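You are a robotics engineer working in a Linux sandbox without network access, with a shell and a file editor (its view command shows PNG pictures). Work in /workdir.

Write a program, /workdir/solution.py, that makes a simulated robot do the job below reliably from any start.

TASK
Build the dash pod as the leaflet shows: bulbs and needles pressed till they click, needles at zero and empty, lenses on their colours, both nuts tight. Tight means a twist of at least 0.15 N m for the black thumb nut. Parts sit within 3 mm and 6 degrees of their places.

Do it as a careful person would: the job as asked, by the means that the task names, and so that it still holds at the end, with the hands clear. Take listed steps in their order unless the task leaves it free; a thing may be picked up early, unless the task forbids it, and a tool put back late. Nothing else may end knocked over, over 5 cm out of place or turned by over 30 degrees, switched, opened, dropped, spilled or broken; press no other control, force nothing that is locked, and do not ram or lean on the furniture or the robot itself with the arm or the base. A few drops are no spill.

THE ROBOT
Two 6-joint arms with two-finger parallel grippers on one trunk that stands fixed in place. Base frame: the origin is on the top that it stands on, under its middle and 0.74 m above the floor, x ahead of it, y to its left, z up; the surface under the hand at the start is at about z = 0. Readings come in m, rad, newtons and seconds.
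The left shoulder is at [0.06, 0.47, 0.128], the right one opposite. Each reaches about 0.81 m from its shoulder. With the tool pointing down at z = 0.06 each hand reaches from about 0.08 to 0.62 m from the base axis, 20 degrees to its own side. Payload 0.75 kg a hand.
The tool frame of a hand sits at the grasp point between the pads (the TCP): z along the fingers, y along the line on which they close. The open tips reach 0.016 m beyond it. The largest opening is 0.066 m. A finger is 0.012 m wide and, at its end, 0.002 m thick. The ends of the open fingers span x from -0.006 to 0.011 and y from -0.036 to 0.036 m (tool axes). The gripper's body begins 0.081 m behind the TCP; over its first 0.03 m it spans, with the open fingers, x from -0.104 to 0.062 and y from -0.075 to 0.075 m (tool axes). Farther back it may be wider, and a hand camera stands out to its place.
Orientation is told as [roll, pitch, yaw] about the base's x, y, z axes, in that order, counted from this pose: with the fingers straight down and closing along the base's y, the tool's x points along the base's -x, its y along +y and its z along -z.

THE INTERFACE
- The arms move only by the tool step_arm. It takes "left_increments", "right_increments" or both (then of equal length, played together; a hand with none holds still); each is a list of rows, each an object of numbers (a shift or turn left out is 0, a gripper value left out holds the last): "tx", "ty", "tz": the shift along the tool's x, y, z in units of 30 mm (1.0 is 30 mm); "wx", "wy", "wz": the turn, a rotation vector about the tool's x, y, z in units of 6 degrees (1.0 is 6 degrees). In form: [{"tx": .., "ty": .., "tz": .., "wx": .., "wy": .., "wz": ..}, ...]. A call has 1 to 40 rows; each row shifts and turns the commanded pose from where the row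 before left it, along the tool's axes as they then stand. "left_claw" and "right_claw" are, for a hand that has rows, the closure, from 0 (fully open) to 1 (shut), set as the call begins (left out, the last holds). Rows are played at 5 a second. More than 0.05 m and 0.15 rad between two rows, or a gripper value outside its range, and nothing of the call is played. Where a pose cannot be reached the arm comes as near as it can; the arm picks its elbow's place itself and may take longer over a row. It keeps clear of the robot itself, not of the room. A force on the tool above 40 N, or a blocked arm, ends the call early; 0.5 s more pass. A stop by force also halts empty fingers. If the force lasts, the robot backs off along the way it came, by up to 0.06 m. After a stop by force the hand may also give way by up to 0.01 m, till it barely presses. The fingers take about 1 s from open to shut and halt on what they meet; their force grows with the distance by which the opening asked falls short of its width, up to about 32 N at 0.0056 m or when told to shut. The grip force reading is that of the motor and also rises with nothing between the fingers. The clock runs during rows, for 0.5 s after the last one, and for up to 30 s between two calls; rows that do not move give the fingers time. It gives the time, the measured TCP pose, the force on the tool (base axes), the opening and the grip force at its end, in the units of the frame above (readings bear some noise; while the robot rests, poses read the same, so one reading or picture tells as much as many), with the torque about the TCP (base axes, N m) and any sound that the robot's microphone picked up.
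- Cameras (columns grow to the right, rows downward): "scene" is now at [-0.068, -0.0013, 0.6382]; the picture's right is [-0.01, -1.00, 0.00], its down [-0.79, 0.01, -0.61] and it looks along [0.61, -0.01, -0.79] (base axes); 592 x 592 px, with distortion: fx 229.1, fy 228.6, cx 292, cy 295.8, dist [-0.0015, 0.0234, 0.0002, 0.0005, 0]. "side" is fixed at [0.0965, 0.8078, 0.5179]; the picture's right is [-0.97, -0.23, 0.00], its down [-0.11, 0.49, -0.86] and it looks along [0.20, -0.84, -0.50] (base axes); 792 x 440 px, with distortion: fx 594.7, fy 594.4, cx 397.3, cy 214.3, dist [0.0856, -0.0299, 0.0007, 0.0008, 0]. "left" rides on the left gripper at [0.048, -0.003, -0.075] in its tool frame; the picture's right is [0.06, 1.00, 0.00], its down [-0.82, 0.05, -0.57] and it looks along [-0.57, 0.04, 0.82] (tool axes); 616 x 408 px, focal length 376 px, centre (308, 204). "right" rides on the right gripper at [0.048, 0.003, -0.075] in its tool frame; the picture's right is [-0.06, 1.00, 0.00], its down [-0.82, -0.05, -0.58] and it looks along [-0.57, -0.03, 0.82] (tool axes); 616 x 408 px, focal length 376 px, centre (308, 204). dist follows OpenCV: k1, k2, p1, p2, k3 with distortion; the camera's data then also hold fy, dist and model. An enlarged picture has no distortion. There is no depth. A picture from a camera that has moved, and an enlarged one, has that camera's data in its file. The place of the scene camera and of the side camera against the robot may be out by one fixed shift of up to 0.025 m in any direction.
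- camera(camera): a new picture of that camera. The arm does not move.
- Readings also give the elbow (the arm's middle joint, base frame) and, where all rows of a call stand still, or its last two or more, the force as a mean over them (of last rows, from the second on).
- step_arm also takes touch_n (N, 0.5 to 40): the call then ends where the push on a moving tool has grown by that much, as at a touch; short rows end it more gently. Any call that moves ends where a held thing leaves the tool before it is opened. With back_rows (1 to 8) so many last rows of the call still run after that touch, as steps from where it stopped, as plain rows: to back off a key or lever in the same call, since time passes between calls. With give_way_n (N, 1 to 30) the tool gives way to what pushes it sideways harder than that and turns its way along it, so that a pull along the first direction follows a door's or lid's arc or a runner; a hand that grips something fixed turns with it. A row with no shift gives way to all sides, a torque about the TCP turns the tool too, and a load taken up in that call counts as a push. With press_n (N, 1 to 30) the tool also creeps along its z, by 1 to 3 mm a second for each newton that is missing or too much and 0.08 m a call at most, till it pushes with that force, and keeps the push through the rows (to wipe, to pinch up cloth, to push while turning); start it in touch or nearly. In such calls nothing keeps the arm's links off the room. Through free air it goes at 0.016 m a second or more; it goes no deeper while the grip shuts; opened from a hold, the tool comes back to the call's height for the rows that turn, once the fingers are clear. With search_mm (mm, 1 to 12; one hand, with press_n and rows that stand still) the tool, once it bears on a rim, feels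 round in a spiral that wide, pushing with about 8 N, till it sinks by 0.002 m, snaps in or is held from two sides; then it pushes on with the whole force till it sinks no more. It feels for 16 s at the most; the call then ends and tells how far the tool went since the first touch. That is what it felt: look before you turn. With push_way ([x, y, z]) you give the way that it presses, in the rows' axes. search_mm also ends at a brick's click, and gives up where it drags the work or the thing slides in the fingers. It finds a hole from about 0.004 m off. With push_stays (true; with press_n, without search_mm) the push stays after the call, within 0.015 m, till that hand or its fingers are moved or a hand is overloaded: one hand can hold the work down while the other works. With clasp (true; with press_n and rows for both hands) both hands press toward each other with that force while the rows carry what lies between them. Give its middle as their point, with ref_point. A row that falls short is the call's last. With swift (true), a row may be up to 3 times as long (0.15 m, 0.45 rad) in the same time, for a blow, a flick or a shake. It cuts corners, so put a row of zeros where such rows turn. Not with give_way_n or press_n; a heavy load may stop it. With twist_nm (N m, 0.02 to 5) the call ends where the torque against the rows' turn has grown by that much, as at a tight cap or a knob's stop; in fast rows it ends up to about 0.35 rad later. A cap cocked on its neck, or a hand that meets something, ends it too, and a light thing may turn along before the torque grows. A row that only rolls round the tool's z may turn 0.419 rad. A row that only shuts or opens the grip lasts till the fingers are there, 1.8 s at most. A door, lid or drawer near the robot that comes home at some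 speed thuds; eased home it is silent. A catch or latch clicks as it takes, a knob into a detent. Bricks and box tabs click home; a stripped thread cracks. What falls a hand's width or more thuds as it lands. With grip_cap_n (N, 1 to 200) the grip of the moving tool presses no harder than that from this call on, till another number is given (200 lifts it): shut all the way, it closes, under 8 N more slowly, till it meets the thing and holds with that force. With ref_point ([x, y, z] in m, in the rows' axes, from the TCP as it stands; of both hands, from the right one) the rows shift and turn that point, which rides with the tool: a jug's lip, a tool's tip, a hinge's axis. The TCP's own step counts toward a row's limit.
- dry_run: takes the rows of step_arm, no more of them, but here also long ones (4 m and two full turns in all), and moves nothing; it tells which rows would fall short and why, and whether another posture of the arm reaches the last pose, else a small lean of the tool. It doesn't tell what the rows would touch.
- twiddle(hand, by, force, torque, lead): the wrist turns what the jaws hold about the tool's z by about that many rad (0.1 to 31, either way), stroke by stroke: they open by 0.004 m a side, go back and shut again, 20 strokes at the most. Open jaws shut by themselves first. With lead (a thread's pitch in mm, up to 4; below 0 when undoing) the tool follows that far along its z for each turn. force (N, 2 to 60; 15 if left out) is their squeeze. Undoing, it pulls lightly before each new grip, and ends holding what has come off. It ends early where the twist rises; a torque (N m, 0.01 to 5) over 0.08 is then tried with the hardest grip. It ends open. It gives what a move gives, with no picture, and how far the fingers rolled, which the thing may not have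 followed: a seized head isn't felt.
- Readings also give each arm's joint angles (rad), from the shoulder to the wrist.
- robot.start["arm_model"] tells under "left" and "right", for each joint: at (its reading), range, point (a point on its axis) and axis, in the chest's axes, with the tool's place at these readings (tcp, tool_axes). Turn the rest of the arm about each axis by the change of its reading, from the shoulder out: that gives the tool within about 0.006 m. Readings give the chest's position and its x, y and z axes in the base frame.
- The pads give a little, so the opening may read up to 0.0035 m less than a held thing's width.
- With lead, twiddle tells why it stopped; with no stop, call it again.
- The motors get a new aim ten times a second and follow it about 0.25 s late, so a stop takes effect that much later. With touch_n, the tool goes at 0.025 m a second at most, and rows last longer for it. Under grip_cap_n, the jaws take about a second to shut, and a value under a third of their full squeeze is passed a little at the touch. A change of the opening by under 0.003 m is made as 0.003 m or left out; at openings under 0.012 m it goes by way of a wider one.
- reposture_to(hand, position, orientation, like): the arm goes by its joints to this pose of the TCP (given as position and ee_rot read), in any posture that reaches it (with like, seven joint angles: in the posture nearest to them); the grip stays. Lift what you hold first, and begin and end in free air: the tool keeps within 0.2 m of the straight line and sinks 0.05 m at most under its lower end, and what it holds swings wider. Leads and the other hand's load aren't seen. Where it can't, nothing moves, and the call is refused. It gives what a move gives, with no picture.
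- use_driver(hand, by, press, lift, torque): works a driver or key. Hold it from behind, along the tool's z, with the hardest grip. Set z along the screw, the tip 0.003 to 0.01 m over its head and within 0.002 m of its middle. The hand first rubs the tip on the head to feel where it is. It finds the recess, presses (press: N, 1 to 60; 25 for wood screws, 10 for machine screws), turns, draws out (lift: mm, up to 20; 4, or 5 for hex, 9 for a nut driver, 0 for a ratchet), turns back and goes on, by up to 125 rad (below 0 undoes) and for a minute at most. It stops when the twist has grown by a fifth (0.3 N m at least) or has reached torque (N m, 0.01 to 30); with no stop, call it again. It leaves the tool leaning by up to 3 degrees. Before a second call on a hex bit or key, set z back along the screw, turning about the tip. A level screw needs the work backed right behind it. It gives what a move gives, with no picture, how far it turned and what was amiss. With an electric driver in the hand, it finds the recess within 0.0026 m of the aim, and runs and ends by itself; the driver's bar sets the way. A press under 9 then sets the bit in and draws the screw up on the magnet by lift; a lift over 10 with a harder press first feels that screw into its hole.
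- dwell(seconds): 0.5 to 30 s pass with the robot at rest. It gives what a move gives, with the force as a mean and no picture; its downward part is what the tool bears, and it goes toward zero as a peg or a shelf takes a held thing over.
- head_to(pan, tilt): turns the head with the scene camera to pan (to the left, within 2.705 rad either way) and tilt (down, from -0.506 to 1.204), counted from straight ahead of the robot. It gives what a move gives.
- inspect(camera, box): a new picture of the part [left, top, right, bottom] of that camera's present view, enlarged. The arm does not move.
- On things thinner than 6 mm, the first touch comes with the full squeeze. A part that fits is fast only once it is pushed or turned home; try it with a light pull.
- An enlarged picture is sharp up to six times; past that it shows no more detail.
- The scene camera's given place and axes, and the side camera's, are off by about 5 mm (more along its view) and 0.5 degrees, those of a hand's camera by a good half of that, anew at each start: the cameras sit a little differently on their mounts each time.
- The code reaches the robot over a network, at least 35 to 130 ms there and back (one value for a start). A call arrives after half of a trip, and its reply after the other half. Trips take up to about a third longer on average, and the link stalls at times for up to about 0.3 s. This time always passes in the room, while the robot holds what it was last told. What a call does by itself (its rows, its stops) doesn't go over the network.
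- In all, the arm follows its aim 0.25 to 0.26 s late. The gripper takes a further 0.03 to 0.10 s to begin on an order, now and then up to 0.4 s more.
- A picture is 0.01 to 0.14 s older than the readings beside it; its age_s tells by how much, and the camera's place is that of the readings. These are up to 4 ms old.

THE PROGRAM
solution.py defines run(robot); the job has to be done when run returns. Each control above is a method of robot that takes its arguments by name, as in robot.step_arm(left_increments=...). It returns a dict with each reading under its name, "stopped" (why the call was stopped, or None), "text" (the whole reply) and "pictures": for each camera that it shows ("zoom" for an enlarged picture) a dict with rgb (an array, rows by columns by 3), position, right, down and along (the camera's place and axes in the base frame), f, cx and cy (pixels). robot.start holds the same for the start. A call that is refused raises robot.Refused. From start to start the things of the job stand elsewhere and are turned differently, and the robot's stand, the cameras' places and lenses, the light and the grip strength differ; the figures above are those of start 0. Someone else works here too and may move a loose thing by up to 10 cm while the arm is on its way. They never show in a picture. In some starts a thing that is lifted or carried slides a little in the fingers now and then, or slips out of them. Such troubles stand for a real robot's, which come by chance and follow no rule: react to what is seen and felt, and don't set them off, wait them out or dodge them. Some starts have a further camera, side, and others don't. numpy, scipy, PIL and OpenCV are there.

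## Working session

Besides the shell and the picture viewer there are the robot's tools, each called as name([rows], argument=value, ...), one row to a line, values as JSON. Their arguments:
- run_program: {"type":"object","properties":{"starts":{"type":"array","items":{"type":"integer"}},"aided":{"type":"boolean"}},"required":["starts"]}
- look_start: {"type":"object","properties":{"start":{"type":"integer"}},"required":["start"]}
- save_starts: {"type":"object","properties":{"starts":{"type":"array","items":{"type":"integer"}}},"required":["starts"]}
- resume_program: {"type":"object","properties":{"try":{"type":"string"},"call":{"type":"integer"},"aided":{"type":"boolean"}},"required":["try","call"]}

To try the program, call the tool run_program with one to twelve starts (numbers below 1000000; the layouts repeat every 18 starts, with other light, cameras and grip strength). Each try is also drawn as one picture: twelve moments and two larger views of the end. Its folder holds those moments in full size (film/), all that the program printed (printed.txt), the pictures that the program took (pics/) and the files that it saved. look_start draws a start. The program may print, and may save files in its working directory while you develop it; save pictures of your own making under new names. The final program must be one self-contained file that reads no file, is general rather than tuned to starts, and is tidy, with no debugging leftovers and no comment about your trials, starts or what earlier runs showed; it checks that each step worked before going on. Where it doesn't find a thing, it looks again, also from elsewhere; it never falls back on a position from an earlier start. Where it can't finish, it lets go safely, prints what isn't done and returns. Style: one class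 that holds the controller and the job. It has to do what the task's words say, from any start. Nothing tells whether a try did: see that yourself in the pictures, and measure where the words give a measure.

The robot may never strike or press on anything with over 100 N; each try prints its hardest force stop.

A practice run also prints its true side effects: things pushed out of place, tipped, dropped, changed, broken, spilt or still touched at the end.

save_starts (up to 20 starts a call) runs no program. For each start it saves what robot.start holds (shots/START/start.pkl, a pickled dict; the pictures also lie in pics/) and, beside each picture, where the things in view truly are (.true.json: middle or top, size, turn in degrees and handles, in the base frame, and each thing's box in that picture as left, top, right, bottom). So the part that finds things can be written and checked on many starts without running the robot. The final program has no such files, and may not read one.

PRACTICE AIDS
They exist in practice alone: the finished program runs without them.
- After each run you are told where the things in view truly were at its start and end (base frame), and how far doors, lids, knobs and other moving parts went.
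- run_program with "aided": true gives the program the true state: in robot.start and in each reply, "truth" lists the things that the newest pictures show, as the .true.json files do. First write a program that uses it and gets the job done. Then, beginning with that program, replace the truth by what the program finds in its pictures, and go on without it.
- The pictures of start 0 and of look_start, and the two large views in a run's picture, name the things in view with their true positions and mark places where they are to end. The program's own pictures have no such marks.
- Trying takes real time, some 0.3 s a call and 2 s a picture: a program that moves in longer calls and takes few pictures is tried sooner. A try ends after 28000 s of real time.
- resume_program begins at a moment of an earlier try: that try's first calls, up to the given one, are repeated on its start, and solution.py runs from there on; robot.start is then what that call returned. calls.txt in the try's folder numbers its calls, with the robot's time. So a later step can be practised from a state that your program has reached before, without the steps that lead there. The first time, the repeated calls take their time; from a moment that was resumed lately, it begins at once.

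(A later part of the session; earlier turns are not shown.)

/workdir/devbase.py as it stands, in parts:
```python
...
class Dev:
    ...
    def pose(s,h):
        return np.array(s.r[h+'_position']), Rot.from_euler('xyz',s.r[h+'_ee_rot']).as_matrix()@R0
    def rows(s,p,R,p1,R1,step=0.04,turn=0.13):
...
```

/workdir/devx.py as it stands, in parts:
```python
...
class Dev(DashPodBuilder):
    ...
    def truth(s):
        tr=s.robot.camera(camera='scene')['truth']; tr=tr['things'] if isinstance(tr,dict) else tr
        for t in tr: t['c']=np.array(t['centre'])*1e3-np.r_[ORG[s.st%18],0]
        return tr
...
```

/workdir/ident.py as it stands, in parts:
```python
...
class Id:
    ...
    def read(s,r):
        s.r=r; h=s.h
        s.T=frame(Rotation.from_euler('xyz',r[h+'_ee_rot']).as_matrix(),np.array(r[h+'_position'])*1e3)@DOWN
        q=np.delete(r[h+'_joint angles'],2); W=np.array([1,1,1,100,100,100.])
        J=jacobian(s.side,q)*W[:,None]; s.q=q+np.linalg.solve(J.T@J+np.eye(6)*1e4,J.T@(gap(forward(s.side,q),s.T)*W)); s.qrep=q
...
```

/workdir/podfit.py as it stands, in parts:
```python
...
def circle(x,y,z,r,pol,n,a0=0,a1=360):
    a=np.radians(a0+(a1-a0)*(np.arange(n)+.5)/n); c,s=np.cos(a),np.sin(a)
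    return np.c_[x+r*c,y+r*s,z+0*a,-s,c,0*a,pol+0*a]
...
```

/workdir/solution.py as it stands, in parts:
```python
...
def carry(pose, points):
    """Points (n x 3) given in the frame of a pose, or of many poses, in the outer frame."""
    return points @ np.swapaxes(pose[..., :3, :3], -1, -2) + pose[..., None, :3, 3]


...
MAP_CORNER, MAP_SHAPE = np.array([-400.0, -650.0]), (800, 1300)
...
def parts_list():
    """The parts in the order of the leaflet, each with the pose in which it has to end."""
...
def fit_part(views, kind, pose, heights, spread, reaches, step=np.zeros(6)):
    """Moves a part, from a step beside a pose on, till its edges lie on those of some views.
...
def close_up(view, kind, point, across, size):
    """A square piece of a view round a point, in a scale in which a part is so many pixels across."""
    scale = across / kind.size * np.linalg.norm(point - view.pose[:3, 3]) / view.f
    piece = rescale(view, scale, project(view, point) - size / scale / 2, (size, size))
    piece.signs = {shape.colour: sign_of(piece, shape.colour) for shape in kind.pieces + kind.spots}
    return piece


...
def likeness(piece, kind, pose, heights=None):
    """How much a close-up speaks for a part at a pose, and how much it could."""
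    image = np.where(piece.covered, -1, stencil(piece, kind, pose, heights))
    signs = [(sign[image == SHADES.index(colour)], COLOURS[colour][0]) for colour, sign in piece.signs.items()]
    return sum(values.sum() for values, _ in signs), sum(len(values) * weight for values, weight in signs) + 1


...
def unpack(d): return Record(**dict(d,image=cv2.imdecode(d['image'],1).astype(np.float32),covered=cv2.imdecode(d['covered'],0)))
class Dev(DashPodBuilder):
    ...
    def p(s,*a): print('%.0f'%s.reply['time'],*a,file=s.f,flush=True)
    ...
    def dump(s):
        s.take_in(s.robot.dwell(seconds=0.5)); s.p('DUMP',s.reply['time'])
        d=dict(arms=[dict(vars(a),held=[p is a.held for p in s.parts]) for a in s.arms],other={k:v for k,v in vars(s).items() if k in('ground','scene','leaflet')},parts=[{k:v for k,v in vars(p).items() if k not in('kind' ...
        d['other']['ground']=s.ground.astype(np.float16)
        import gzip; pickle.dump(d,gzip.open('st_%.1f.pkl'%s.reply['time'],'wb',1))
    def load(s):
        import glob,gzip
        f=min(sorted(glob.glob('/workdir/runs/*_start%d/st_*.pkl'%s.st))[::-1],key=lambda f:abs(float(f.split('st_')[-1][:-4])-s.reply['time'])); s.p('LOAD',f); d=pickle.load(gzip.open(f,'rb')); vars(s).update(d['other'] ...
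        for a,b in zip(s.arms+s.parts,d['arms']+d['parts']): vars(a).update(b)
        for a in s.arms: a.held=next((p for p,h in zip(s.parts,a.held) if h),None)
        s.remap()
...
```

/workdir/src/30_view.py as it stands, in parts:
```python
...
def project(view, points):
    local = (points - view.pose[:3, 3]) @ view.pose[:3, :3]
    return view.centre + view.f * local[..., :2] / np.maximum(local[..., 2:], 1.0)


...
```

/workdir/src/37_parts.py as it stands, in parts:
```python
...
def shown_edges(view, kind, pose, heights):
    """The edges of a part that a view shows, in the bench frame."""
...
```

```bash
cd /workdir && cat src/75_nut.py src/80_job.py devx.py exp_full.py mk.sh ev.sh lg.sh an.py ed.py
```

```text
    # ------------------------------------------------------------ the nuts

    @staticmethod
    def wound_back(arm, tools):
        """Which of these tool poses leaves the wrist free for a whole stroke."""
        return np.nan_to_num(np.abs(joints_for(arm, tools)[:, 5] - arm.side * STROKE / 2), nan=9.0).argmin()

    def start_nut(self, arm, part, seat):
        """Sets a nut on its stud and turns it till the thread holds it against a light pull."""
        tips = shift(z=THREAD) @ seat @ spin('z', FINE_TURNS)
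        tip = tips[self.wound_back(arm, tips @ inverse(part.grip))]
        self.travel(arm, joints_for(arm, shift(z=24.0) @ tip @ inverse(part.grip)))
        self.check_grip(arm, part)
        for _ in range(3):
            self.glide(arm, shift(z=9.0) @ tip @ inverse(part.grip), 5)
            self.check_grip(arm, part)
            self.settle(arm, tip @ inverse(part.grip), (0.6, 0.6, 3), part.grip, 8)
            self.push(arm, tip @ inverse(part.grip), 3)
            self.note('pushed', arm, part, tip, 3)
            before = self.tool(arm)[2, 3]
            self.roll(arm, STROKE, 0.2)
            self.push(arm, self.tool(arm), -5)
            sunk = before - self.tool(arm)[2, 3]
            self.note('sunk', sunk, arm.force)
            self.ease(arm)
            if sunk > 0:
                arm.held, part.pose, part.clicked = None, shift(z=THREAD - PITCH) @ part.seat, True
                return
            self.glide(arm, shift(z=9.0) @ self.tool(arm), 5)
            self.roll(arm, -STROKE, 0.3)
        raise Trouble('the nut does not take the thread')

    def regrip_nut(self, arm, part):
        """Opens the hand, winds the wrist back and takes hold of the nut on its stud again."""
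        tools = part.pose @ shift(z=6.5) @ spin('z', FINE_TURNS) @ DOWN @ shift(-0.7, 0.0, -TIP)
        tool = tools[self.wound_back(arm, tools)]
        self.jaws(arm, 33, rows=4)
        if np.linalg.norm(gap(self.tool(arm), tool)[:3]) < 10:
            self.roll(arm, arm.side * (arm.q[5] - joints_for(arm, tool)[5]), 0.39)
        else:
            self.travel(arm, joints_for(arm, shift(z=25.0) @ tool))
            self.look(arm)
            self.glide(arm, shift(z=8.0) @ tool, 5)
        self.look(arm)
        self.settle(arm, tool, (1.0, 1.0, 1.5), tries=4)
        self.jaws(arm, 0, rows=5)
        if abs(arm.width - part.kind.width + 1.2) > 2.5:
            raise Trouble('the nut is not between the fingers')
        self.ease(arm)

    def feel_turn(self, arm, twists):
        """One stroke in small steps; says whether it ended because the twist had grown to that of a tight nut."""
        grown = 0.0
        while arm.side * arm.aim_q[5] > -STROKE / 2:
            self.roll(arm, 0.06 if grown > 0.1 else 0.2, 0.25, rest=0)
            before, grown = grown, arm.torque[2] - np.median(twists)
            self.note('twist', '%.2f %.2f lag %.0f' % (arm.torque[2], grown, 1000 * (arm.aim_q - arm.q)[5]), self.tool(arm)[:3, 3])
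            if grown > TIGHT + 0.1 or min(before, grown) > TIGHT + 0.03:
                return True
            twists += [arm.torque[2]] * int(grown < 0.1)
        return False

    def tighten(self, part):
        """Runs a nut down its thread, stroke by stroke, till it is tight."""
        arm, twists = self.arms[int(part.seat[1, 3] < 0)], []
        arm = min(self.arms, key=lambda other: (self.parked(other), other is not arm))
        self.remap()
        for _ in range(12):
            self.regrip_nut(arm, part)
            left = part.pose[2, 3] - part.seat[2, 3]
            if left > 2 * PITCH:
                self.roll(arm, STROKE, 0.3)
                twists.append(arm.torque[2])
                self.note('stroke', left, arm.torque[2], self.tool(arm)[:3, 3])
            elif self.feel_turn(arm, twists or [arm.torque[2]]):
                part.pose = part.seat
                self.ease(arm)
                self.jaws(arm, 33, rows=4)
                self.glide(arm, shift(z=30.0) @ self.tool(arm))
                return self.check_seat(arm, part)
            part.pose = shift(z=max(left - PITCH * STROKE / (2 * np.pi), 0.0)) @ part.seat
            self.ease(arm)
        raise Trouble('the nut does not get tight')

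    # ------------------------------------------------------------ the job

    def next_part(self):
        return next((part for part in self.parts if not part.done), self.parts[-1])

    def mount(self, part):
        """Does what is still to be done for a part to be in its seat and fast."""
        self.get_ready()
        if any(part is other for other in self.lost()):
            self.hunt(part)
        if not part.clicked and (part.pose is None or not self.seated(part)):
            self.bring(part)
        if part.kind.name == 'nut':
            self.tighten(part)
        if part.kind.clicks and not part.clicked and self.seated(part):
            self.press(part)
        if part.kind.clicks and part.clicked and not self.seated(part):
            self.set_to_zero(part)
        if not self.seated(part) or part.kind.clicks > part.clicked:
            raise Trouble('the %s is not home in its seat' % part.kind.name)
        part.done = True

    def withdraw(self, arm):
        """Gets a hand clear of the work; it keeps a part only if it still has a proper hold of it."""
        if self.parked(arm) and arm.held is None:
            return
        if not self.holds(arm):
            arm.held = None
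            self.jaws(arm, min(66.0, arm.width + 2 * PLAY + 2), rows=4)
        self.glide(arm, raised(self.tool(arm), np.clip(130 - self.tool(arm)[2, 3], 5, 60)), 6, free=False)

    def recover(self, tries):
        """Gets ready for another try: a part that is still held is put down after two failures."""
        for arm in self.arms:
            self.withdraw(arm)
            if arm.held is not None and tries > 1:
                self.remap()
                self.set_down(arm, arm.held)
        if all(arm.held is None for arm in self.arms):
            self.survey()

    def persist(self, step, limit):
        """Tries a step again and again, with ever more varied grasps; says whether it worked."""
        for tries in range(limit):
            self.unrest = 1.5 * max(tries - 1, 0)
            try:
                if tries and self.leaflet is not None:
                    self.recover(tries)
                step()
                return True
            except (Trouble, self.robot.Refused) as trouble:
                print('Trouble: %s' % trouble)
                self.note('TROUBLE', trouble)
        return False

    def get_ready(self):
        """Finds the bench and the parts and calibrates the hands, as far as that is still to be done."""
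        if self.leaflet is None:
            for arm in self.arms:
                self.park(arm)
            self.find_bench()
            self.survey()
        for arm in self.arms:
            if arm.white is None:
                self.calibrate(arm)

    def leave(self):
        """Puts down what is still held and takes both hands away."""
        for arm in self.arms:
            if arm.held is not None:
                self.remap()
                self.set_down(arm, arm.held)
        for arm in self.arms:
            self.park(arm)

    def build(self):
        for part in self.parts:
            if not self.persist(lambda: self.mount(part), 12):
                break
        self.persist(self.leave, 3)
        missing = [part.kind.name for part in self.parts if not part.done]
        print('Not done: ' + ', '.join(missing) if missing else 'The dash pod is built.')


import zlib,resource,pickle,time,os,json
np.set_printoptions(precision=2,suppress=True,linewidth=200)
MR=np.array([1,1,1,1e3,1e3,1e3]); DG=np.array([1,1,1,57.3,57.3,57.3])
ORG={s:o for ss,o in (((0,7,10,14),(350,-10)),((1,2,13,16),(350,-60)),((4,6,8),(350,40)),((3,11),(350,90)),((9,17),(250,-10)),((12,),(300,-10)),((5,),(300,40)),((15,),(300,40))) for s in ss}
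def overlay(view,kind,pose,H,size=300):
    e=shown_edges(view,kind,pose,H); c=project(view,carry(pose,kind.skin)); s=np.ptp(c,axis=0).max()*1.5+20; lo=(c.min(0)+c.max(0))/2-s/2; sc=size/s
    im=cv2.warpAffine((255*(view.image[:,:,::-1]/255)**.8).astype(np.uint8),np.array([[sc,0,-lo[0]*sc],[0,sc,-lo[1]*sc]]),(size,size),flags=cv2.INTER_CUBIC)
    for a in (project(view,e[:,:3])-lo)*sc: cv2.circle(im,tuple((a*16).astype(int).tolist()),8,(0,255,0),-1,cv2.LINE_AA,4)
    return im
def pack(v): return dict(vars(v),image=cv2.imencode('.jpg',v.image.round().astype(np.uint8),[1,97])[1],covered=cv2.imencode('.png',v.covered)[1],sighting=None)
def unpack(d): return Record(**dict(d,image=cv2.imdecode(d['image'],1).astype(np.float32),covered=cv2.imdecode(d['covered'],0)))
class Dev(DashPodBuilder):
    keep=False
    def __init__(s,robot):
        s.st=int(os.getcwd().split('start')[-1]); s.log=[]; s.t0=time.time(); s.f=open('log.txt','w'); s.n=0; os.makedirs('ov',exist_ok=True)
        if 'left' not in robot.start.get('pictures',{}):
            robot.start['pictures']={c:robot.camera(camera=c)['pictures'][c] for c in('left','right')}
        super().__init__(robot)
    def p(s,*a): print('%.0f'%s.reply['time'],*a,file=s.f,flush=True)
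    def take_in(s,reply):
        super().take_in(reply)
        x={k:v for k,v in reply.items() if not k.startswith(('left_','right_','chest','head','left j','right j')) and k not in('time','text','pictures','truth','arm_model') and v and k!='arm_model'}
        x={k:v for k,v in x.items() if k not in('arm_model','stops so far') and 'joints allow' not in k}
        if x: s.p('   REPLY',x)
    def note(s,tag,*a):
        if not isinstance(tag,str):
            view,expected=a; s.p('   look',tag.name,'share %.2f'%view.share,gap(expected,view.pose)*MR); return
        if tag in('refit','grip','seat'):
            part,views,pose,share,old,spread=a[:6]; M=shift(*part.kind.middle); s.n+=1
            if s.keep or share<.5: s.log.append(dict(kind='fit',n=s.n,tag=tag,name=part.kind.name,views=[pack(v) for v in views],H=zlib.compress(s.heights.astype(np.float16).tobytes(),1),old=old,new=pose,spread=spread,truth=s.near(part,pose)))
            im=np.hstack([overlay(v,part.kind,pose,s.heights,240) for v in views]); cv2.putText(im,'%d %s %.2f'%(s.n,tag,share),(3,30),0,.5,(0,0,255),1); cv2.imwrite('ov/%03d.jpg'%s.n,im)
            s.p(tag,'#%d'%s.n,part.kind.name,'share %.2f'%share,['%.2f'%x for x in a[6:]] or '',[len(shown_edges(v,part.kind,pose,s.heights)) for v in views],'moved',(gap(old@M,pose@M)*DG).round(1),'at',pose[:3,3].round(1),s.err(part,pose))
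        elif tag=='found':
            part,view,fit=a; s.n+=1; im=overlay(view,part.kind,fit.pose,s.heights); cv2.putText(im,'%d found %.2f %.2f'%(s.n,fit.share,fit.colour),(3,14),0,.5,(0,0,255),1); cv2.imwrite('ov/%03d.jpg'%s.n,im)
            s.p('found #%d'%s.n,part.kind.name,carry(fit.pose,part.kind.middle[None])[0],'lean %.0f share %.2f col %.2f'%(np.degrees(np.arccos(np.clip(fit.pose[2,2],-1,1))),fit.share,fit.colour))
        elif tag in('at grasp','closed'): s.p(tag,gap(a[1],s.tool(a[0]))*DG,'w %.1f'%a[0].width,'F',a[0].force)
        elif tag in('over','pushed'): s.log.append(dict(kind='push',tag=tag,F=a[3:],**{k:getattr(a[0],k) for k in('side','q','aim_q','force','torque','lag')})); s.p(tag,*a[3:],gap(a[2],s.tool(a[0])@a[1].grip)*DG,'w %.1f'%a[0].width,'F',a[0].force)
        else: s.p(tag,*a)
    last={}
    def snap(s,camera,box=None):
        r=s.robot.camera(camera=camera) if box is None else s.robot.inspect(camera=camera,box=[float(e) for e in box])
        tr=r.get('truth'); s.last=(tr['things'] if isinstance(tr,dict) else tr) or []
        return r['pictures'][camera if box is None else 'zoom']
    def near(s,part,pose):
        names={'bulb':'dash bulb','nut':'black thumb nut','cover':'dash pod cover'}; n=names.get(part.kind.name,part.kind.name.replace(' lens',' lamp lens'))
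        c=carry(pose,part.kind.middle[None])[0]
        return min((dict(c=np.array(t['centre'])*1e3-np.r_[ORG[s.st%18],0],tilt=t.get('tilt'),yaw=t.get('yaw')) for t in s.last if t['name']==n),key=lambda t:np.linalg.norm(t['c']-c),default=None)
    def err(s,part,pose):
        t=s.near(part,pose)
        if not t: return ''
        e=carry(pose,part.kind.middle[None])[0]-t['c']
        return 'err %s tilt %.0f/%s yaw %.0f/%s%s'%(e.round(1),np.degrees(np.arccos(np.clip(pose[2,2],-1,1))),t['tilt'],np.degrees(np.arctan2(pose[1,0],pose[0,0])),t['yaw'],' BAD'*int(np.linalg.norm(e)>2.5))
    def truth(s):
        tr=s.robot.camera(camera='scene')['truth']; tr=tr['things'] if isinstance(tr,dict) else tr
        for t in tr: t['c']=np.array(t['centre'])*1e3-np.r_[ORG[s.st%18],0]
        return tr
    def mount(s,part):
        s.p('=====',part.kind.name); super().mount(part); M=shift(*part.kind.middle); s.p('DONE',part.kind.name,gap(part.seat@M,part.pose@M)*DG,'real %.0f cpu %.0f'%(time.time()-s.t0,time.process_time()))
    def panorama(s):
        v=super().panorama(); cv2.imwrite('ov/pano_%04d.jpg'%s.reply['time'],cv2.resize(v.image[:,:,::-1].astype(np.uint8),None,fx=.6,fy=.6,interpolation=cv2.INTER_AREA)); return v
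    def save(s): pickle.dump(s.log,open('log.pkl','wb'))
    def dump(s):
        s.take_in(s.robot.dwell(seconds=0.5)); s.p('DUMP',s.reply['time'])
        d=dict(arms=[dict(vars(a),held=[p is a.held for p in s.parts]) for a in s.arms],other={k:v for k,v in vars(s).items() if k in('ground','scene','leaflet')},parts=[{k:v for k,v in vars(p).items() if k not in('kind','seat')} for p in s.parts])
        d['other']['ground']=s.ground.astype(np.float16)
        import gzip; pickle.dump(d,gzip.open('st_%.1f.pkl'%s.reply['time'],'wb',1))
    def load(s):
        import glob,gzip
        f=min(sorted(glob.glob('/workdir/runs/*_start%d/st_*.pkl'%s.st))[::-1],key=lambda f:abs(float(f.split('st_')[-1][:-4])-s.reply['time'])); s.p('LOAD',f); d=pickle.load(gzip.open(f,'rb')); vars(s).update(d['other']); s.ground=s.ground.astype(np.float32)
        for a,b in zip(s.arms+s.parts,d['arms']+d['parts']): vars(a).update(b)
        for a in s.arms: a.held=next((p for p,h in zip(s.parts,a.held) if h),None)
        s.remap()
    def begin(s):
        if s.robot.start['time']>5: return s.load()
        s.get_ready()
        s.dump()
    def tr(s,part):
        names={'bulb':'dash bulb','nut':'black thumb nut','cover':'dash pod cover'}; n=names.get(part.kind.name,part.kind.name.replace(' lens',' lamp lens'))
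        c=carry(part.seat if part.pose is None else part.pose,part.kind.middle[None])[0]
        t=min((t for t in s.truth() if t['name']==n),key=lambda t:np.linalg.norm(t['c']-c),default=None)
        s.p('TRUTH',n,*((t['c'],t['tilt'],t['yaw']) if t else ()),'clicked',part.clicked)
def run(robot):
    d=Dev(robot); d.keep=True
    try: d.build()
    finally: d.p('END real %.0f cpu %.0f'%(time.time()-d.t0,time.process_time()),'rss',resource.getrusage(0).ru_maxrss//1000); d.save()
cat src/*.py devx.py exp.py > solution.py
for d in runs/$1_start*; do echo "== $d: $(grep -c DONE $d/log.txt) done, $(tail -1 $d/log.txt) | $(tail -1 $d/printed.txt)"; grep "TROUBLE" $d/log.txt | cut -c1-150 | head -${2:-8}; done
# usage: lg.sh run start t0 t1 [extra filter]
awk -v a=$3 -v b=$4 '$1>=a && $1<=b' runs/$1_start$2/log.txt | grep -v "stops so far\|joints allow" | grep -v "${5:-look\|settle\|twist\|found\|stroke}" | sed 's/  */ /g; s/\[ /[/g; s/ \]/]/g' | cut -c1-170
import sys,re,glob,numpy as np
num=lambda s:np.array([float(x) for x in s.split()])
for d in sorted(glob.glob('runs/%s_start*'%sys.argv[1])):
    print('==',d)
    for l in open(d+'/log.txt'):
        m=re.match(r'(\d+) (grip|refit|seat) #(\d+) (.*?) share ([\d.]+).*moved \[(.*?)\].*err \[(.*?)\] tilt (\d+)/(\d+) yaw (\S+)/(\S+)',l)
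        if not m: continue
        mv,e=num(m[6]),num(m[7]); name=m[4]; dt=int(m[8])-int(m[9]); off={'short needle':160,'long needle':225,'fuel gauge':0,'speedometer':180,'cover':90}.get(name)
        dy=0 if off is None or int(m[9])>20 else (float(m[10])-float(m[11])-off+180)%360-180
        if name=='long needle' and int(m[9])<20: dy=(float(m[10])-float(m[11])-225+180)%360-180
        if m[2] in sys.argv[2].split(',') and (np.linalg.norm(mv[:3])>2 or np.abs(mv[3:]).max()>7 or np.linalg.norm(e)>2.5+('needle' in name) or abs(dt)>5 or abs(dy)>4):
            print(m[1],m[2],'#'+m[3],name,m[5],'mv',mv,'err',e,'tilt',m[8],m[9],'dyaw %.0f'%dy)
def sub(f,a,b,c=1):
    import glob
    f=glob.glob('/workdir/src/%s*'%f)[0] if f[0].isdigit() else f
    s=open(f).read(); assert a in s,(f,a); open(f,'w').write(s.replace(a,b,c))
def between(f,a,b,new):
    import glob
    f=glob.glob('/workdir/src/%s*'%f)[0] if f[0].isdigit() else f
    s=open(f).read(); i=s.index(a); j=s.index(b,i) if b else len(s); open(f,'w').write(s[:i]+new+s[j:])
```

```bash
cd /workdir && ls runs | tail -12; du -sh runs; df -h . | tail -1; cat ft.py | head -40; ls -la runs/029_start*/log.pkl
```

```text
026_start24
027_start36
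027_start38
027_start40
027_start42
028_start0
029_start56
029_start57
029_start64
029_start66
029_start67
030_start64
2.6G	runs
/dev/vda        252G  4.2G   77G   6% /
from pn import *
import sys
ims=[]
for s in [int(a) for a in sys.argv[1:]] or STARTS:
    v,tr,b=pano(s); R=ref(s); v.white=floor_colour(v); t0=time.time()
    L=find_leaflet(v); H=surroundings(b,L); hide_fixtures(v,b,L); cover_up(v,prism(box(-59,78,-113,113),12,40),1)
    parts=parts_list(); kinds={p.kind.name:p.kind for p in parts}; msg=[]
    for n in sorted(kinds,key=lambda n:-kinds[n].size):
        k=kinds[n]; c=sum(p.kind is k for p in parts); t1=time.time(); fits=seek(v,k,H,c); M=shift(*k.middle)
        if len(fits)<c: print('  MISSING',s,n)
        for f in fits:
            r=min((r for r in R if r[0]==n),key=lambda r:np.linalg.norm(gap(r[1]@M,f.pose@M)[:3])); d=gap(r[1]@M,f.pose@M)
            ang=np.degrees(np.arccos(np.clip(r[1][:3,2]@f.pose[:3,2],-1,1))) if k.round else np.degrees(np.linalg.norm(d[3:]))
            bad=np.linalg.norm(d[:3])>(1.5 if r[3]%90==0 else 7) or ang>5
            if bad or f.share+f.colour<1.05: print(' ',s,n,'BAD' if bad else '',d[:3],'%.0f deg share %.2f (%.2f) colour %.2f'%(ang,f.share,r[2],f.colour),'tilt',r[3],'%.0f'%np.degrees(np.arccos(f.pose[2,2])))
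            if bad: im=overlay(v,k,f.pose,H,200); cv2.putText(im,'%d %s'%(s,n),(3,14),0,.5,(0,0,255),1); ims.append(im)
        for f in fits: hide_part(v,k,f.pose)
        msg.append('%s %.1f'%(n[:6],time.time()-t1))
    print(s,'%.1fs'%(time.time()-t0),L[:2,3],*(msg if s==18 else []))
if ims: cv2.imwrite('tmp/a.png',np.vstack([np.hstack((ims+[ims[0]*0]*7)[i:i+7]) for i in range(0,len(ims),7)]))
-rw-r--r-- 1 agent agent 20950265 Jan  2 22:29 runs/029_start56/log.pkl
-rw-r--r-- 1 agent agent  9636523 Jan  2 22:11 runs/029_start57/log.pkl
-rw-r--r-- 1 agent agent 29999563 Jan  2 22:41 runs/029_start64/log.pkl
-rw-r--r-- 1 agent agent 21915755 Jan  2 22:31 runs/029_start66/log.pkl
-rw-r--r-- 1 agent agent 25594362 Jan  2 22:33 runs/029_start67/log.pkl
```

```bash
cd /workdir && cat > fn.py <<'E'
import sys,pickle,zlib,time
exec(open('/workdir/solution.py').read())
KINDS={p.kind.name:p.kind for p in parts_list()}
def entries(run,st):
    for e in pickle.load(open('/workdir/runs/%s_start%d/log.pkl'%(run,st),'rb')):
        if e['kind']=='fit':
            yield Record(**dict(e,st=st,kind=KINDS[e['name']],views=[unpack(v) for v in e['views']],H=np.frombuffer(zlib.decompress(e['H']),np.float16).reshape(MAP_SHAPE).astype(np.float32)))
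OFF={'short needle':160,'long needle':225,'fuel gauge':0,'speedometer':180,'cover':90}
def errs(kind,pose,t):
    if not t: return np.full(5,np.nan)
    e=carry(pose,kind.middle[None])[0]-t['c']; tilt=np.degrees(np.arccos(np.clip(pose[2,2],-1,1)))
    off=OFF.get(kind.name); dy=0 if off is None or t['tilt']>20 else (np.degrees(np.arctan2(pose[1,0],pose[0,0]))-t['yaw']-off+180)%360-180
    return np.r_[e,tilt-t['tilt'],dy]
E
cat > fn1.py <<'E'
from fn import *
out=[]
dice=np.random.default_rng(0)
for st in map(int,sys.argv[1:]):
    for e in entries('029',st):
        t0=time.time(); k=e.kind; c=[]
        for step in np.vstack([np.zeros(6),dice.multivariate_normal(np.zeros(6),2.5*e.spread,8)]):
            f=fit_part(e.views,k,e.old,e.H,e.spread,(3.5,2.2,1.4,0.9,0.6,0.5),step)
            f.lik=[likeness(close_up(v,k,carry(f.pose,k.middle[None])[0],70,110),k,f.pose,e.H) for v in e.views]
            f.err=errs(k,f.pose,e.truth); c.append(f)
        seen0=fit_part(e.views,k,e.old,e.H,e.spread*1e-6,(0.8,))
        out.append(Record(st=st,n=e.n,tag=e.tag,name=e.name,c=c,at=seen0,err0=errs(k,e.old,e.truth),errold=errs(k,e.new,e.truth),truth=e.truth,t=time.time()-t0))
pickle.dump(out,open('tmp/fn_%s.pkl'%sys.argv[1],'wb'))
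E
sh mk.sh; (python fn1.py 56 57 64 & python fn1.py 66 67; wait); ls -la tmp/fn_*
```

```text
-rw-r--r-- 1 agent agent 1307948 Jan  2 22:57 tmp/fn_56.pkl
-rw-r--r-- 1 agent agent  986749 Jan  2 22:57 tmp/fn_66.pkl
```

```bash
cd /workdir && cat > fn2.py <<'E'
from fn import *
D=sum((pickle.load(open('tmp/fn_%d.pkl'%s,'rb')) for s in (56,66)),[])
print(len(D),np.mean([d.t for d in D]))
def bad(e): return np.linalg.norm(e[:2])>1.6 or abs(e[2])>2.2 or abs(e[3])>6 or abs(e[4])>5
def score(f,d,pen=.03): return (f.share-.4)*f.seen/max(x.seen for x in d.c)-pen*f.surprise
import collections
for name in ('bulb','lens','gauge','speedo','needle','cover','nut'):
    for tag in('refit','grip','seat'):
        S=[d for d in D if name in d.name and d.tag==tag and d.truth]
        if not S: continue
        E=np.array([d.c[0].err for d in S]); 
        print(name,tag,len(S),'bad guess',sum(bad(d.err0) for d in S),'old',sum(bad(d.errold) for d in S),'first',sum(bad(d.c[0].err) for d in S),'best',[sum(bad(max(d.c,key=lambda f:score(f,d,p)).err) for d in S) for p in (0,.02,.04,.08)],'oracle',sum(all(bad(f.err) for f in d.c) for d in S),'med',np.median(E,0).round(1),'mad',np.median(abs(E-np.median(E,0)),0).round(1),'share',np.percentile([d.c[0].share for d in S],[5,50]).round(2))
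E
python fn2.py
```

```text
570 0.2145434764393589
bulb refit 85 bad guess 18 old 16 first 19 best [np.int64(18), np.int64(18), np.int64(18), np.int64(19)] oracle 17 med [ 0.1  0.   0.  -0.   0. ] mad [0.3 0.3 0.3 0.5 0. ] share [0.33 0.71]
bulb grip 94 bad guess 14 old 16 first 18 best [np.int64(16), np.int64(16), np.int64(16), np.int64(15)] oracle 9 med [-0.1 -0.1  0.3 -0.2  0. ] mad [0.4 0.3 0.4 0.6 0. ] share [0.46 0.71]
bulb seat 39 bad guess 2 old 2 first 2 best [np.int64(2), np.int64(2), np.int64(2), np.int64(2)] oracle 2 med [-0.  -0.   0.4  0.4  0. ] mad [0.1 0.  0.1 0.3 0. ] share [0.61 0.73]
lens refit 33 bad guess 1 old 1 first 1 best [np.int64(1), np.int64(1), np.int64(1), np.int64(1)] oracle 1 med [-0.1 -0.1  0.2  0.2  0. ] mad [0.1 0.1 0.1 0.1 0. ] share [0.6  0.78]
lens grip 60 bad guess 0 old 1 first 2 best [np.int64(1), np.int64(1), np.int64(1), np.int64(1)] oracle 0 med [-0.1 -0.1 -0.2  0.2  0. ] mad [0.3 0.3 0.3 0.3 0. ] share [0.61 0.81]
lens seat 16 bad guess 0 old 0 first 0 best [np.int64(0), np.int64(0), np.int64(0), np.int64(0)] oracle 0 med [-0.1 -0.3  0.3  0.5  0. ] mad [0.2 0.4 0.1 0.2 0. ] share [0.53 0.73]
gauge refit 8 bad guess 1 old 0 first 0 best [np.int64(0), np.int64(0), np.int64(0), np.int64(0)] oracle 0 med [ 0.  -0.4  0.3  0.9  0. ] mad [0.4 0.2 0.1 0.3 0. ] share [0.62 0.74]
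gauge grip 14 bad guess 0 old 0 first 0 best [np.int64(1), np.int64(1), np.int64(1), np.int64(1)] oracle 0 med [-0.2 -0.4 -0.1 -0.2 -0. ] mad [0.2 0.3 0.1 0.5 0.2] share [0.6 0.7]
gauge seat 4 bad guess 0 old 0 first 0 best [np.int64(0), np.int64(0), np.int64(0), np.int64(0)] oracle 0 med [-0.3 -0.6  0.4  0.8  0.5] mad [0.1 0.  0.  0.1 0.2] share [0.74 0.77]
speedo refit 8 bad guess 0 old 0 first 0 best [np.int64(1), np.int64(0), np.int64(0), np.int64(0)] oracle 0 med [-0.1 -0.5  0.3  0.5 -0.1] mad [0.2 0.4 0.1 0.2 0.3] share [0.64 0.73]
speedo grip 12 bad guess 0 old 0 first 0 best [np.int64(0), np.int64(0), np.int64(0), np.int64(0)] oracle 0 med [-0.4 -0.3  0.3  0.4  0.1] mad [0.3 0.3 0.3 0.3 0.1] share [0.6  0.81]
speedo seat 4 bad guess 0 old 0 first 0 best [np.int64(0), np.int64(0), np.int64(0), np.int64(0)] oracle 0 med [ 0.1 -0.2  0.4  0.6  0. ] mad [0.1 0.1 0.  0.  0.1] share [0.78 0.84]
needle refit 44 bad guess 25 old 19 first 19 best [np.int64(19), np.int64(19), np.int64(19), np.int64(19)] oracle 13 med [-1.  -0.2  0.1 -1.1  0. ] mad [0.7 0.5 0.3 2.  0. ] share [0.51 0.73]
needle grip 39 bad guess 16 old 18 first 19 best [np.int64(19), np.int64(19), np.int64(19), np.int64(19)] oracle 15 med [-0.4  0.1 -0.2 -0.6  0. ] mad [1.3 0.5 0.3 0.9 0.2] share [0.34 0.7 ]
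needle seat 12 bad guess 10 old 6 first 7 best [np.int64(5), np.int64(5), np.int64(5), np.int64(5)] oracle 5 med [ 1.5  0.7  0.4  0.8 -0.1] mad [1.6 0.7 0.1 0.2 0.8] share [0.2  0.69]
cover refit 8 bad guess 0 old 0 first 0 best [np.int64(0), np.int64(0), np.int64(0), np.int64(0)] oracle 0 med [ 0.  -0.2 -0.5  0.3 -0.3] mad [0.2 0.  0.3 0.3 0.2] share [0.46 0.51]
cover grip 12 bad guess 0 old 0 first 0 best [np.int64(0), np.int64(0), np.int64(0), np.int64(0)] oracle 0 med [-0.2  0.   0.2  0.1  0.1] mad [0.3 0.3 0.3 0.2 0.3] share [0.5  0.55]
cover seat 4 bad guess 0 old 0 first 0 best [np.int64(0), np.int64(0), np.int64(0), np.int64(0)] oracle 0 med [-0.5 -0.4 -0.1  0.   0. ] mad [0.1 0.2 0.1 0.  0. ] share [0.52 0.54]
nut refit 34 bad guess 1 old 1 first 0 best [np.int64(0), np.int64(0), np.int64(0), np.int64(0)] oracle 0 med [-0.1 -0.1  0.3  0.8  0. ] mad [0.3 0.3 0.3 0.4 0. ] share [0.46 0.53]
nut grip 32 bad guess 0 old 0 first 0 best [np.int64(0), np.int64(0), np.int64(0), np.int64(0)] oracle 0 med [-0.1 -0.2  0.2 -0.4  0. ] mad [0.3 0.2 0.3 1.3 0. ] share [0.52 0.59]
nut seat 8 bad guess 1 old 0 first 0 best [np.int64(0), np.int64(0), np.int64(0), np.int64(0)] oracle 0 med [ 0.2 -0.3 -0.1  0.1  0. ] mad [0.1 0.7 0.1 0.  0. ] share [0.32 0.44]
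```

```bash
cd /workdir && cat > fn3.py <<'E'
from fn import *
D=sum((pickle.load(open('tmp/fn_%d.pkl'%s,'rb')) for s in (56,66)),[])
def bad(e,w=1): return np.linalg.norm(e[:2])>1.6*w or abs(e[2])>2.2 or abs(e[3])>6 or abs(e[4])>5
def score(f,d,pen=.03): return (f.share-.4)*f.seen/max(x.seen for x in d.c)-pen*f.surprise
R=lambda e:' '.join('%.0f'%x for x in e)
for d in D:
    if sys.argv[1] in d.name and d.truth:
        w=2 if 'needle' in d.name else 1
        b=max(d.c,key=lambda f:score(f,d)); f=d.c[0]
        if bad(b.err,w) or bad(f.err,w) or bad(d.err0,w):
            print(d.st,d.n,d.tag,d.name[:5],'tilt',d.truth['tilt'],'| g',R(d.err0),'%.2f'%d.at.share,'| f',R(f.err),'s%.2f l%.2f u%.1f'%(f.share,f.last,f.surprise),'c%.2f %.2f'%tuple(a/b for a,b in f.lik),*(['| b',R(b.err),'s%.2f l%.2f u%.1f'%(b.share,b.last,b.surprise),'c%.2f %.2f'%tuple(a/b for a,b in b.lik)] if np.abs(b.err-f.err).max()>1 else []))
E
python fn3.py bulb; python fn3.py lens
```

```text
56 34 grip bulb tilt 0 | g -1 -1 0 0 0 0.72 | f -2 -1 0 0 0 s0.62 l0.62 u0.5 c0.00 -0.20
56 40 refit bulb tilt 90 | g 1 -1 -0 0 0 0.38 | f 2 -1 -0 1 0 s0.37 l0.36 u0.5 c0.22 0.57 | b -2 1 -0 2 0 s0.41 l0.35 u1.6 c0.38 0.50
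56 49 refit bulb tilt 90 | g -2 -5 1 1 0 0.13 | f -1 -7 1 -2 0 s0.21 l0.21 u0.7 c0.00 -0.43 | b -1 -0 1 -0 0 s0.72 l0.72 u1.8 c0.00 0.85
56 54 grip bulb tilt 1 | g -1 -0 2 -0 0 0.51 | f -1 -0 2 -0 0 s0.53 l0.53 u0.1 c0.00 0.70
57 17 refit bulb tilt 0 | g 3 3 4 55 0 0.30 | f 3 4 4 54 0 s0.45 l0.45 u0.4 c0.00 0.19
57 18 refit bulb tilt 0 | g 3 4 4 53 0 0.46 | f 3 4 4 53 0 s0.39 l0.39 u0.1 c0.00 0.25
57 35 refit bulb tilt 0 | g 3 3 4 55 0 0.31 | f 3 4 4 54 0 s0.46 l0.46 u0.4 c0.00 0.22
57 36 refit bulb tilt 0 | g 3 4 4 53 0 0.34 | f 3 4 4 54 0 s0.40 l0.40 u0.6 c0.00 0.14
57 53 refit bulb tilt 0 | g 3 3 4 55 0 0.57 | f 3 3 4 54 0 s0.50 l0.50 u0.2 c0.00 0.57
57 54 refit bulb tilt 0 | g 2 2 4 41 0 0.27 | f 3 2 4 42 0 s0.33 l0.33 u0.7 c0.00 0.29
57 71 refit bulb tilt 0 | g 3 3 4 55 0 0.35 | f 3 3 4 53 0 s0.49 l0.49 u0.5 c0.00 0.26
57 72 refit bulb tilt 0 | g 3 4 4 53 0 0.39 | f 2 4 4 53 0 s0.33 l0.33 u0.2 c0.00 0.20
57 89 refit bulb tilt 0 | g 3 3 4 55 0 0.20 | f 4 4 4 54 0 s0.35 l0.35 u0.6 c0.00 0.21
57 106 refit bulb tilt 0 | g 3 3 4 55 0 0.25 | f 4 4 4 55 0 s0.29 l0.29 u0.6 c0.00 0.20 | b 4 4 4 56 0 s0.32 l0.32 u0.7 c0.00 0.19
57 123 refit bulb tilt 0 | g 3 3 4 55 0 0.19 | f 4 4 4 53 0 s0.36 l0.36 u0.7 c0.00 0.17
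57 124 refit bulb tilt 0 | g 4 4 4 54 0 0.24 | f 5 4 4 51 0 s0.18 l0.18 u0.7 c0.00 0.04 | b 4 6 4 53 0 s0.25 l0.25 u1.0 c0.00 -0.16
57 141 refit bulb tilt 0 | g 2 3 4 55 0 0.58 | f 3 3 4 54 0 s0.59 l0.59 u0.2 c0.00 0.56
57 142 refit bulb tilt 0 | g 2 2 4 38 0 0.59 | f 1 1 4 38 0 s0.54 l0.54 u0.6 c0.00 0.86
57 143 refit bulb tilt 0 | g 1 1 4 38 0 0.55 | f 1 2 4 39 0 s0.51 l0.51 u0.4 c0.00 0.55
57 144 grip bulb tilt 0 | g 1 1 4 39 0 0.33 | f 1 1 3 41 0 s0.19 l0.19 u0.2 c0.00 -0.05 | b -0 -1 1 3 0 s0.72 l0.72 u5.0 c0.00 -0.27
57 145 grip bulb tilt 54 | g -6 -0 1 -54 0 0.63 | f -6 -0 1 -54 0 s0.65 l0.65 u0.1 c0.00 0.77
57 146 grip bulb tilt 55 | g -5 -0 1 -55 0 0.83 | f -5 -0 1 -53 0 s0.85 l0.85 u0.3 c0.00 0.80
57 147 seat bulb tilt 59 | g -14 3 4 -59 0 0.23 | f -15 2 4 -58 0 s0.36 l0.47 u1.2 c-0.24 -0.75
56 62 grip orang tilt 1 | g 0 -0 -0 -0 0 0.59 | f 1 -1 0 4 0 s0.61 l0.61 u1.3 c0.00 0.44
56 63 grip orang tilt 4 | g 1 -1 1 -3 0 0.39 | f 1 -2 2 0 0 s0.48 l0.48 u0.8 c0.00 0.31 | b 0 -1 1 -1 0 s0.61 l0.61 u0.8 c0.00 0.24
67 76 refit green tilt 0 | g -83 49 0 0 0 0.02 | f -82 49 0 1 0 s0.05 l0.00 u0.3 c-1.00 -1.00Traceback (most recent call last):
  File "/workdir/fn3.py", line 11, in <module>
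    print(d.st,d.n,d.tag,d.name[:5],'tilt',d.truth['tilt'],'| g',R(d.err0),'%.2f'%d.at.share,'| f',R(f.err),'s%.2f l%.2f u%.1f'%(f.share,f.last,f.surprise),'c%.2f %.2f'%tuple(a/b for a,b in f.lik),*(['| b',R(b.err),'s%.2f l%.2f u%.1f'%(b.share,b.last,b.surprise),'c%.2f %.2f'%tuple(a/b for a,b in b.lik)] if np.abs(b.err-f.err).max()>1 else []))
                                                                                                                                                            ~~~~~~~~~~~~^~~~~~~~~~~~~~~~~~~~~~~~~~~~
TypeError: not enough arguments for format string
```

```bash
cd /workdir && sed -i "s/'c%.2f %.2f'%tuple(a\/b for a,b in f.lik)/' '.join('%.2f'%(a\/b) for a,b in f.lik)/; s/'c%.2f %.2f'%tuple(a\/b for a,b in b.lik)/' '.join('%.2f'%(a\/b) for a,b in b.lik)/" fn3.py && python fn3.py needle
```

```text
64 149 grip short tilt 1 | g 3 0 -0 -0 -20 0.55 | f 3 0 -0 -0 -18 s0.51 l0.51 u0.5 -0.49 0.61
64 150 grip short tilt 1 | g 3 0 -1 -1 -20 0.65 | f 3 0 0 -0 -18 s0.58 l0.58 u0.8 -0.95 0.51
64 151 seat short tilt 0 | g 2 -1 0 0 -16 0.31 | f 2 -0 0 1 -15 s0.64 l0.58 u1.0 0.27 0.44 | b 1 -0 0 0 0 s0.80 l0.76 u2.2 0.33 0.62
64 154 seat short tilt 0 | g 2 0 0 0 -15 0.33 | f 2 1 0 1 -12 s0.66 l0.71 u0.8 0.29 0.34 | b 1 1 0 1 1 s0.80 l0.80 u2.2 0.35 0.40
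64 173 seat long  tilt 180 | g 116 73 38 -180 0 0.08 | f 117 73 40 -179 0 s0.22 l0.22 u1.5 -1.00
64 196 seat long  tilt 180 | g 124 32 38 -180 0 0.08 | f 125 32 40 -179 0 s0.20 l0.20 u1.5 -1.00
64 204 grip long  tilt 87 | g 5 -0 2 3 0 0.13 | f 4 0 2 10 0 s0.24 l0.31 u0.9 0.40 0.67 | b 4 -0 2 11 0 s0.30 l0.38 u1.0 0.38 0.65
64 205 seat long  tilt 0 | g 136 48 38 0 -77 0.07 | f 137 48 40 1 -70 s0.20 l0.20 u1.5 -1.00
64 210 refit long  tilt 0 | g -3 5 0 1 -38 0.43 | f -3 5 0 2 -34 s0.52 l0.50 u0.6 0.38 0.41
64 211 refit long  tilt 0 | g -3 5 0 2 -34 0.52 | f -2 4 -0 1 -34 s0.45 l0.47 u0.4 -0.99 0.41
64 212 grip long  tilt 0 | g -3 4 -0 1 -33 0.36 | f -2 4 -0 1 -32 s0.37 l0.39 u0.5 -0.99 0.29
64 213 grip long  tilt 2 | g 1 4 -0 -2 -33 0.39 | f 1 4 -0 -2 -32 s0.34 l0.39 u0.2 -0.43 0.28
64 214 grip long  tilt 1 | g 0 6 1 -1 -33 0.39 | f 0 5 0 -0 -33 s0.34 l0.43 u0.5 -0.55 0.27
64 215 seat long  tilt 0 | g 1 5 0 0 -33 0.43 | f 1 5 0 1 -32 s0.48 l0.46 u0.5 0.31 0.32 | b 1 5 0 1 -34 s0.50 l0.50 u0.8 0.33 0.31
66 107 refit long  tilt 0 | g -1 -2 0 2 -0 0.72 | f -1 -1 0 7 -1 s0.58 l0.58 u1.0 0.00 0.95
66 109 grip long  tilt 0 | g 1 -2 -1 1 9 0.20 | f 1 -2 -2 2 8 s0.43 l0.43 u0.7 0.00 0.46
66 110 grip long  tilt 1 | g -2 0 -0 -1 9 0.53 | f -2 0 -0 0 9 s0.41 l0.47 u0.3 -0.85 0.51 | b -2 -1 -2 -1 8 s0.43 l0.53 u1.1 -1.00 0.55
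66 111 grip long  tilt 1 | g -2 -1 -2 -1 6 0.55 | f -2 -1 -2 -0 6 s0.47 l0.56 u0.4 -0.95 0.65 | b -1 0 -1 -0 0 s0.69 l0.76 u2.6 -0.31 0.83
```

```bash
cd /workdir && cat > fn4.py <<'E'
from fn import *
st=int(sys.argv[2]); ns=list(map(int,sys.argv[3:])); rows=[]
for e in entries(sys.argv[1],st):
    if e.n in ns:
        ims=[]
        for v in e.views:
            c=project(v,carry(e.new,e.kind.middle[None]))[0]; s=90*v.f/np.linalg.norm(v.pose[:3,3]-e.new[:3,3])*(2 if v is e.views[0] else .7); sc=300/s; M=np.array([[sc,0,150-c[0]*sc],[0,sc,150-c[1]*sc]])
            im=cv2.warpAffine((255*(v.image[:,:,::-1]/255)**.8).astype(np.uint8),M,(300,300),flags=cv2.INTER_CUBIC); cv=cv2.warpAffine(v.covered,M,(300,300),flags=cv2.INTER_NEAREST)
            cv2.drawContours(im,cv2.findContours(cv,cv2.RETR_LIST,cv2.CHAIN_APPROX_NONE)[0],-1,(255,0,255),1)
            for a in project(v,shown_edges(v,e.kind,e.new,e.H)[:,:3])@M[:,:2].T+M[:,2]: cv2.circle(im,tuple((a*16).astype(int).tolist()),8,(0,255,0),-1,cv2.LINE_AA,4)
            cv2.putText(im,'%d %s'%(e.n,e.tag),(3,14),0,.5,(0,0,255),1); ims.append(im)
        rows.append(np.vstack((ims+[ims[0]*0])[:2]))
cv2.imwrite('tmp/a.png',np.hstack(rows))
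E
python fn4.py 029 64 149 204 211 213 40
```

```text
(no output)
```

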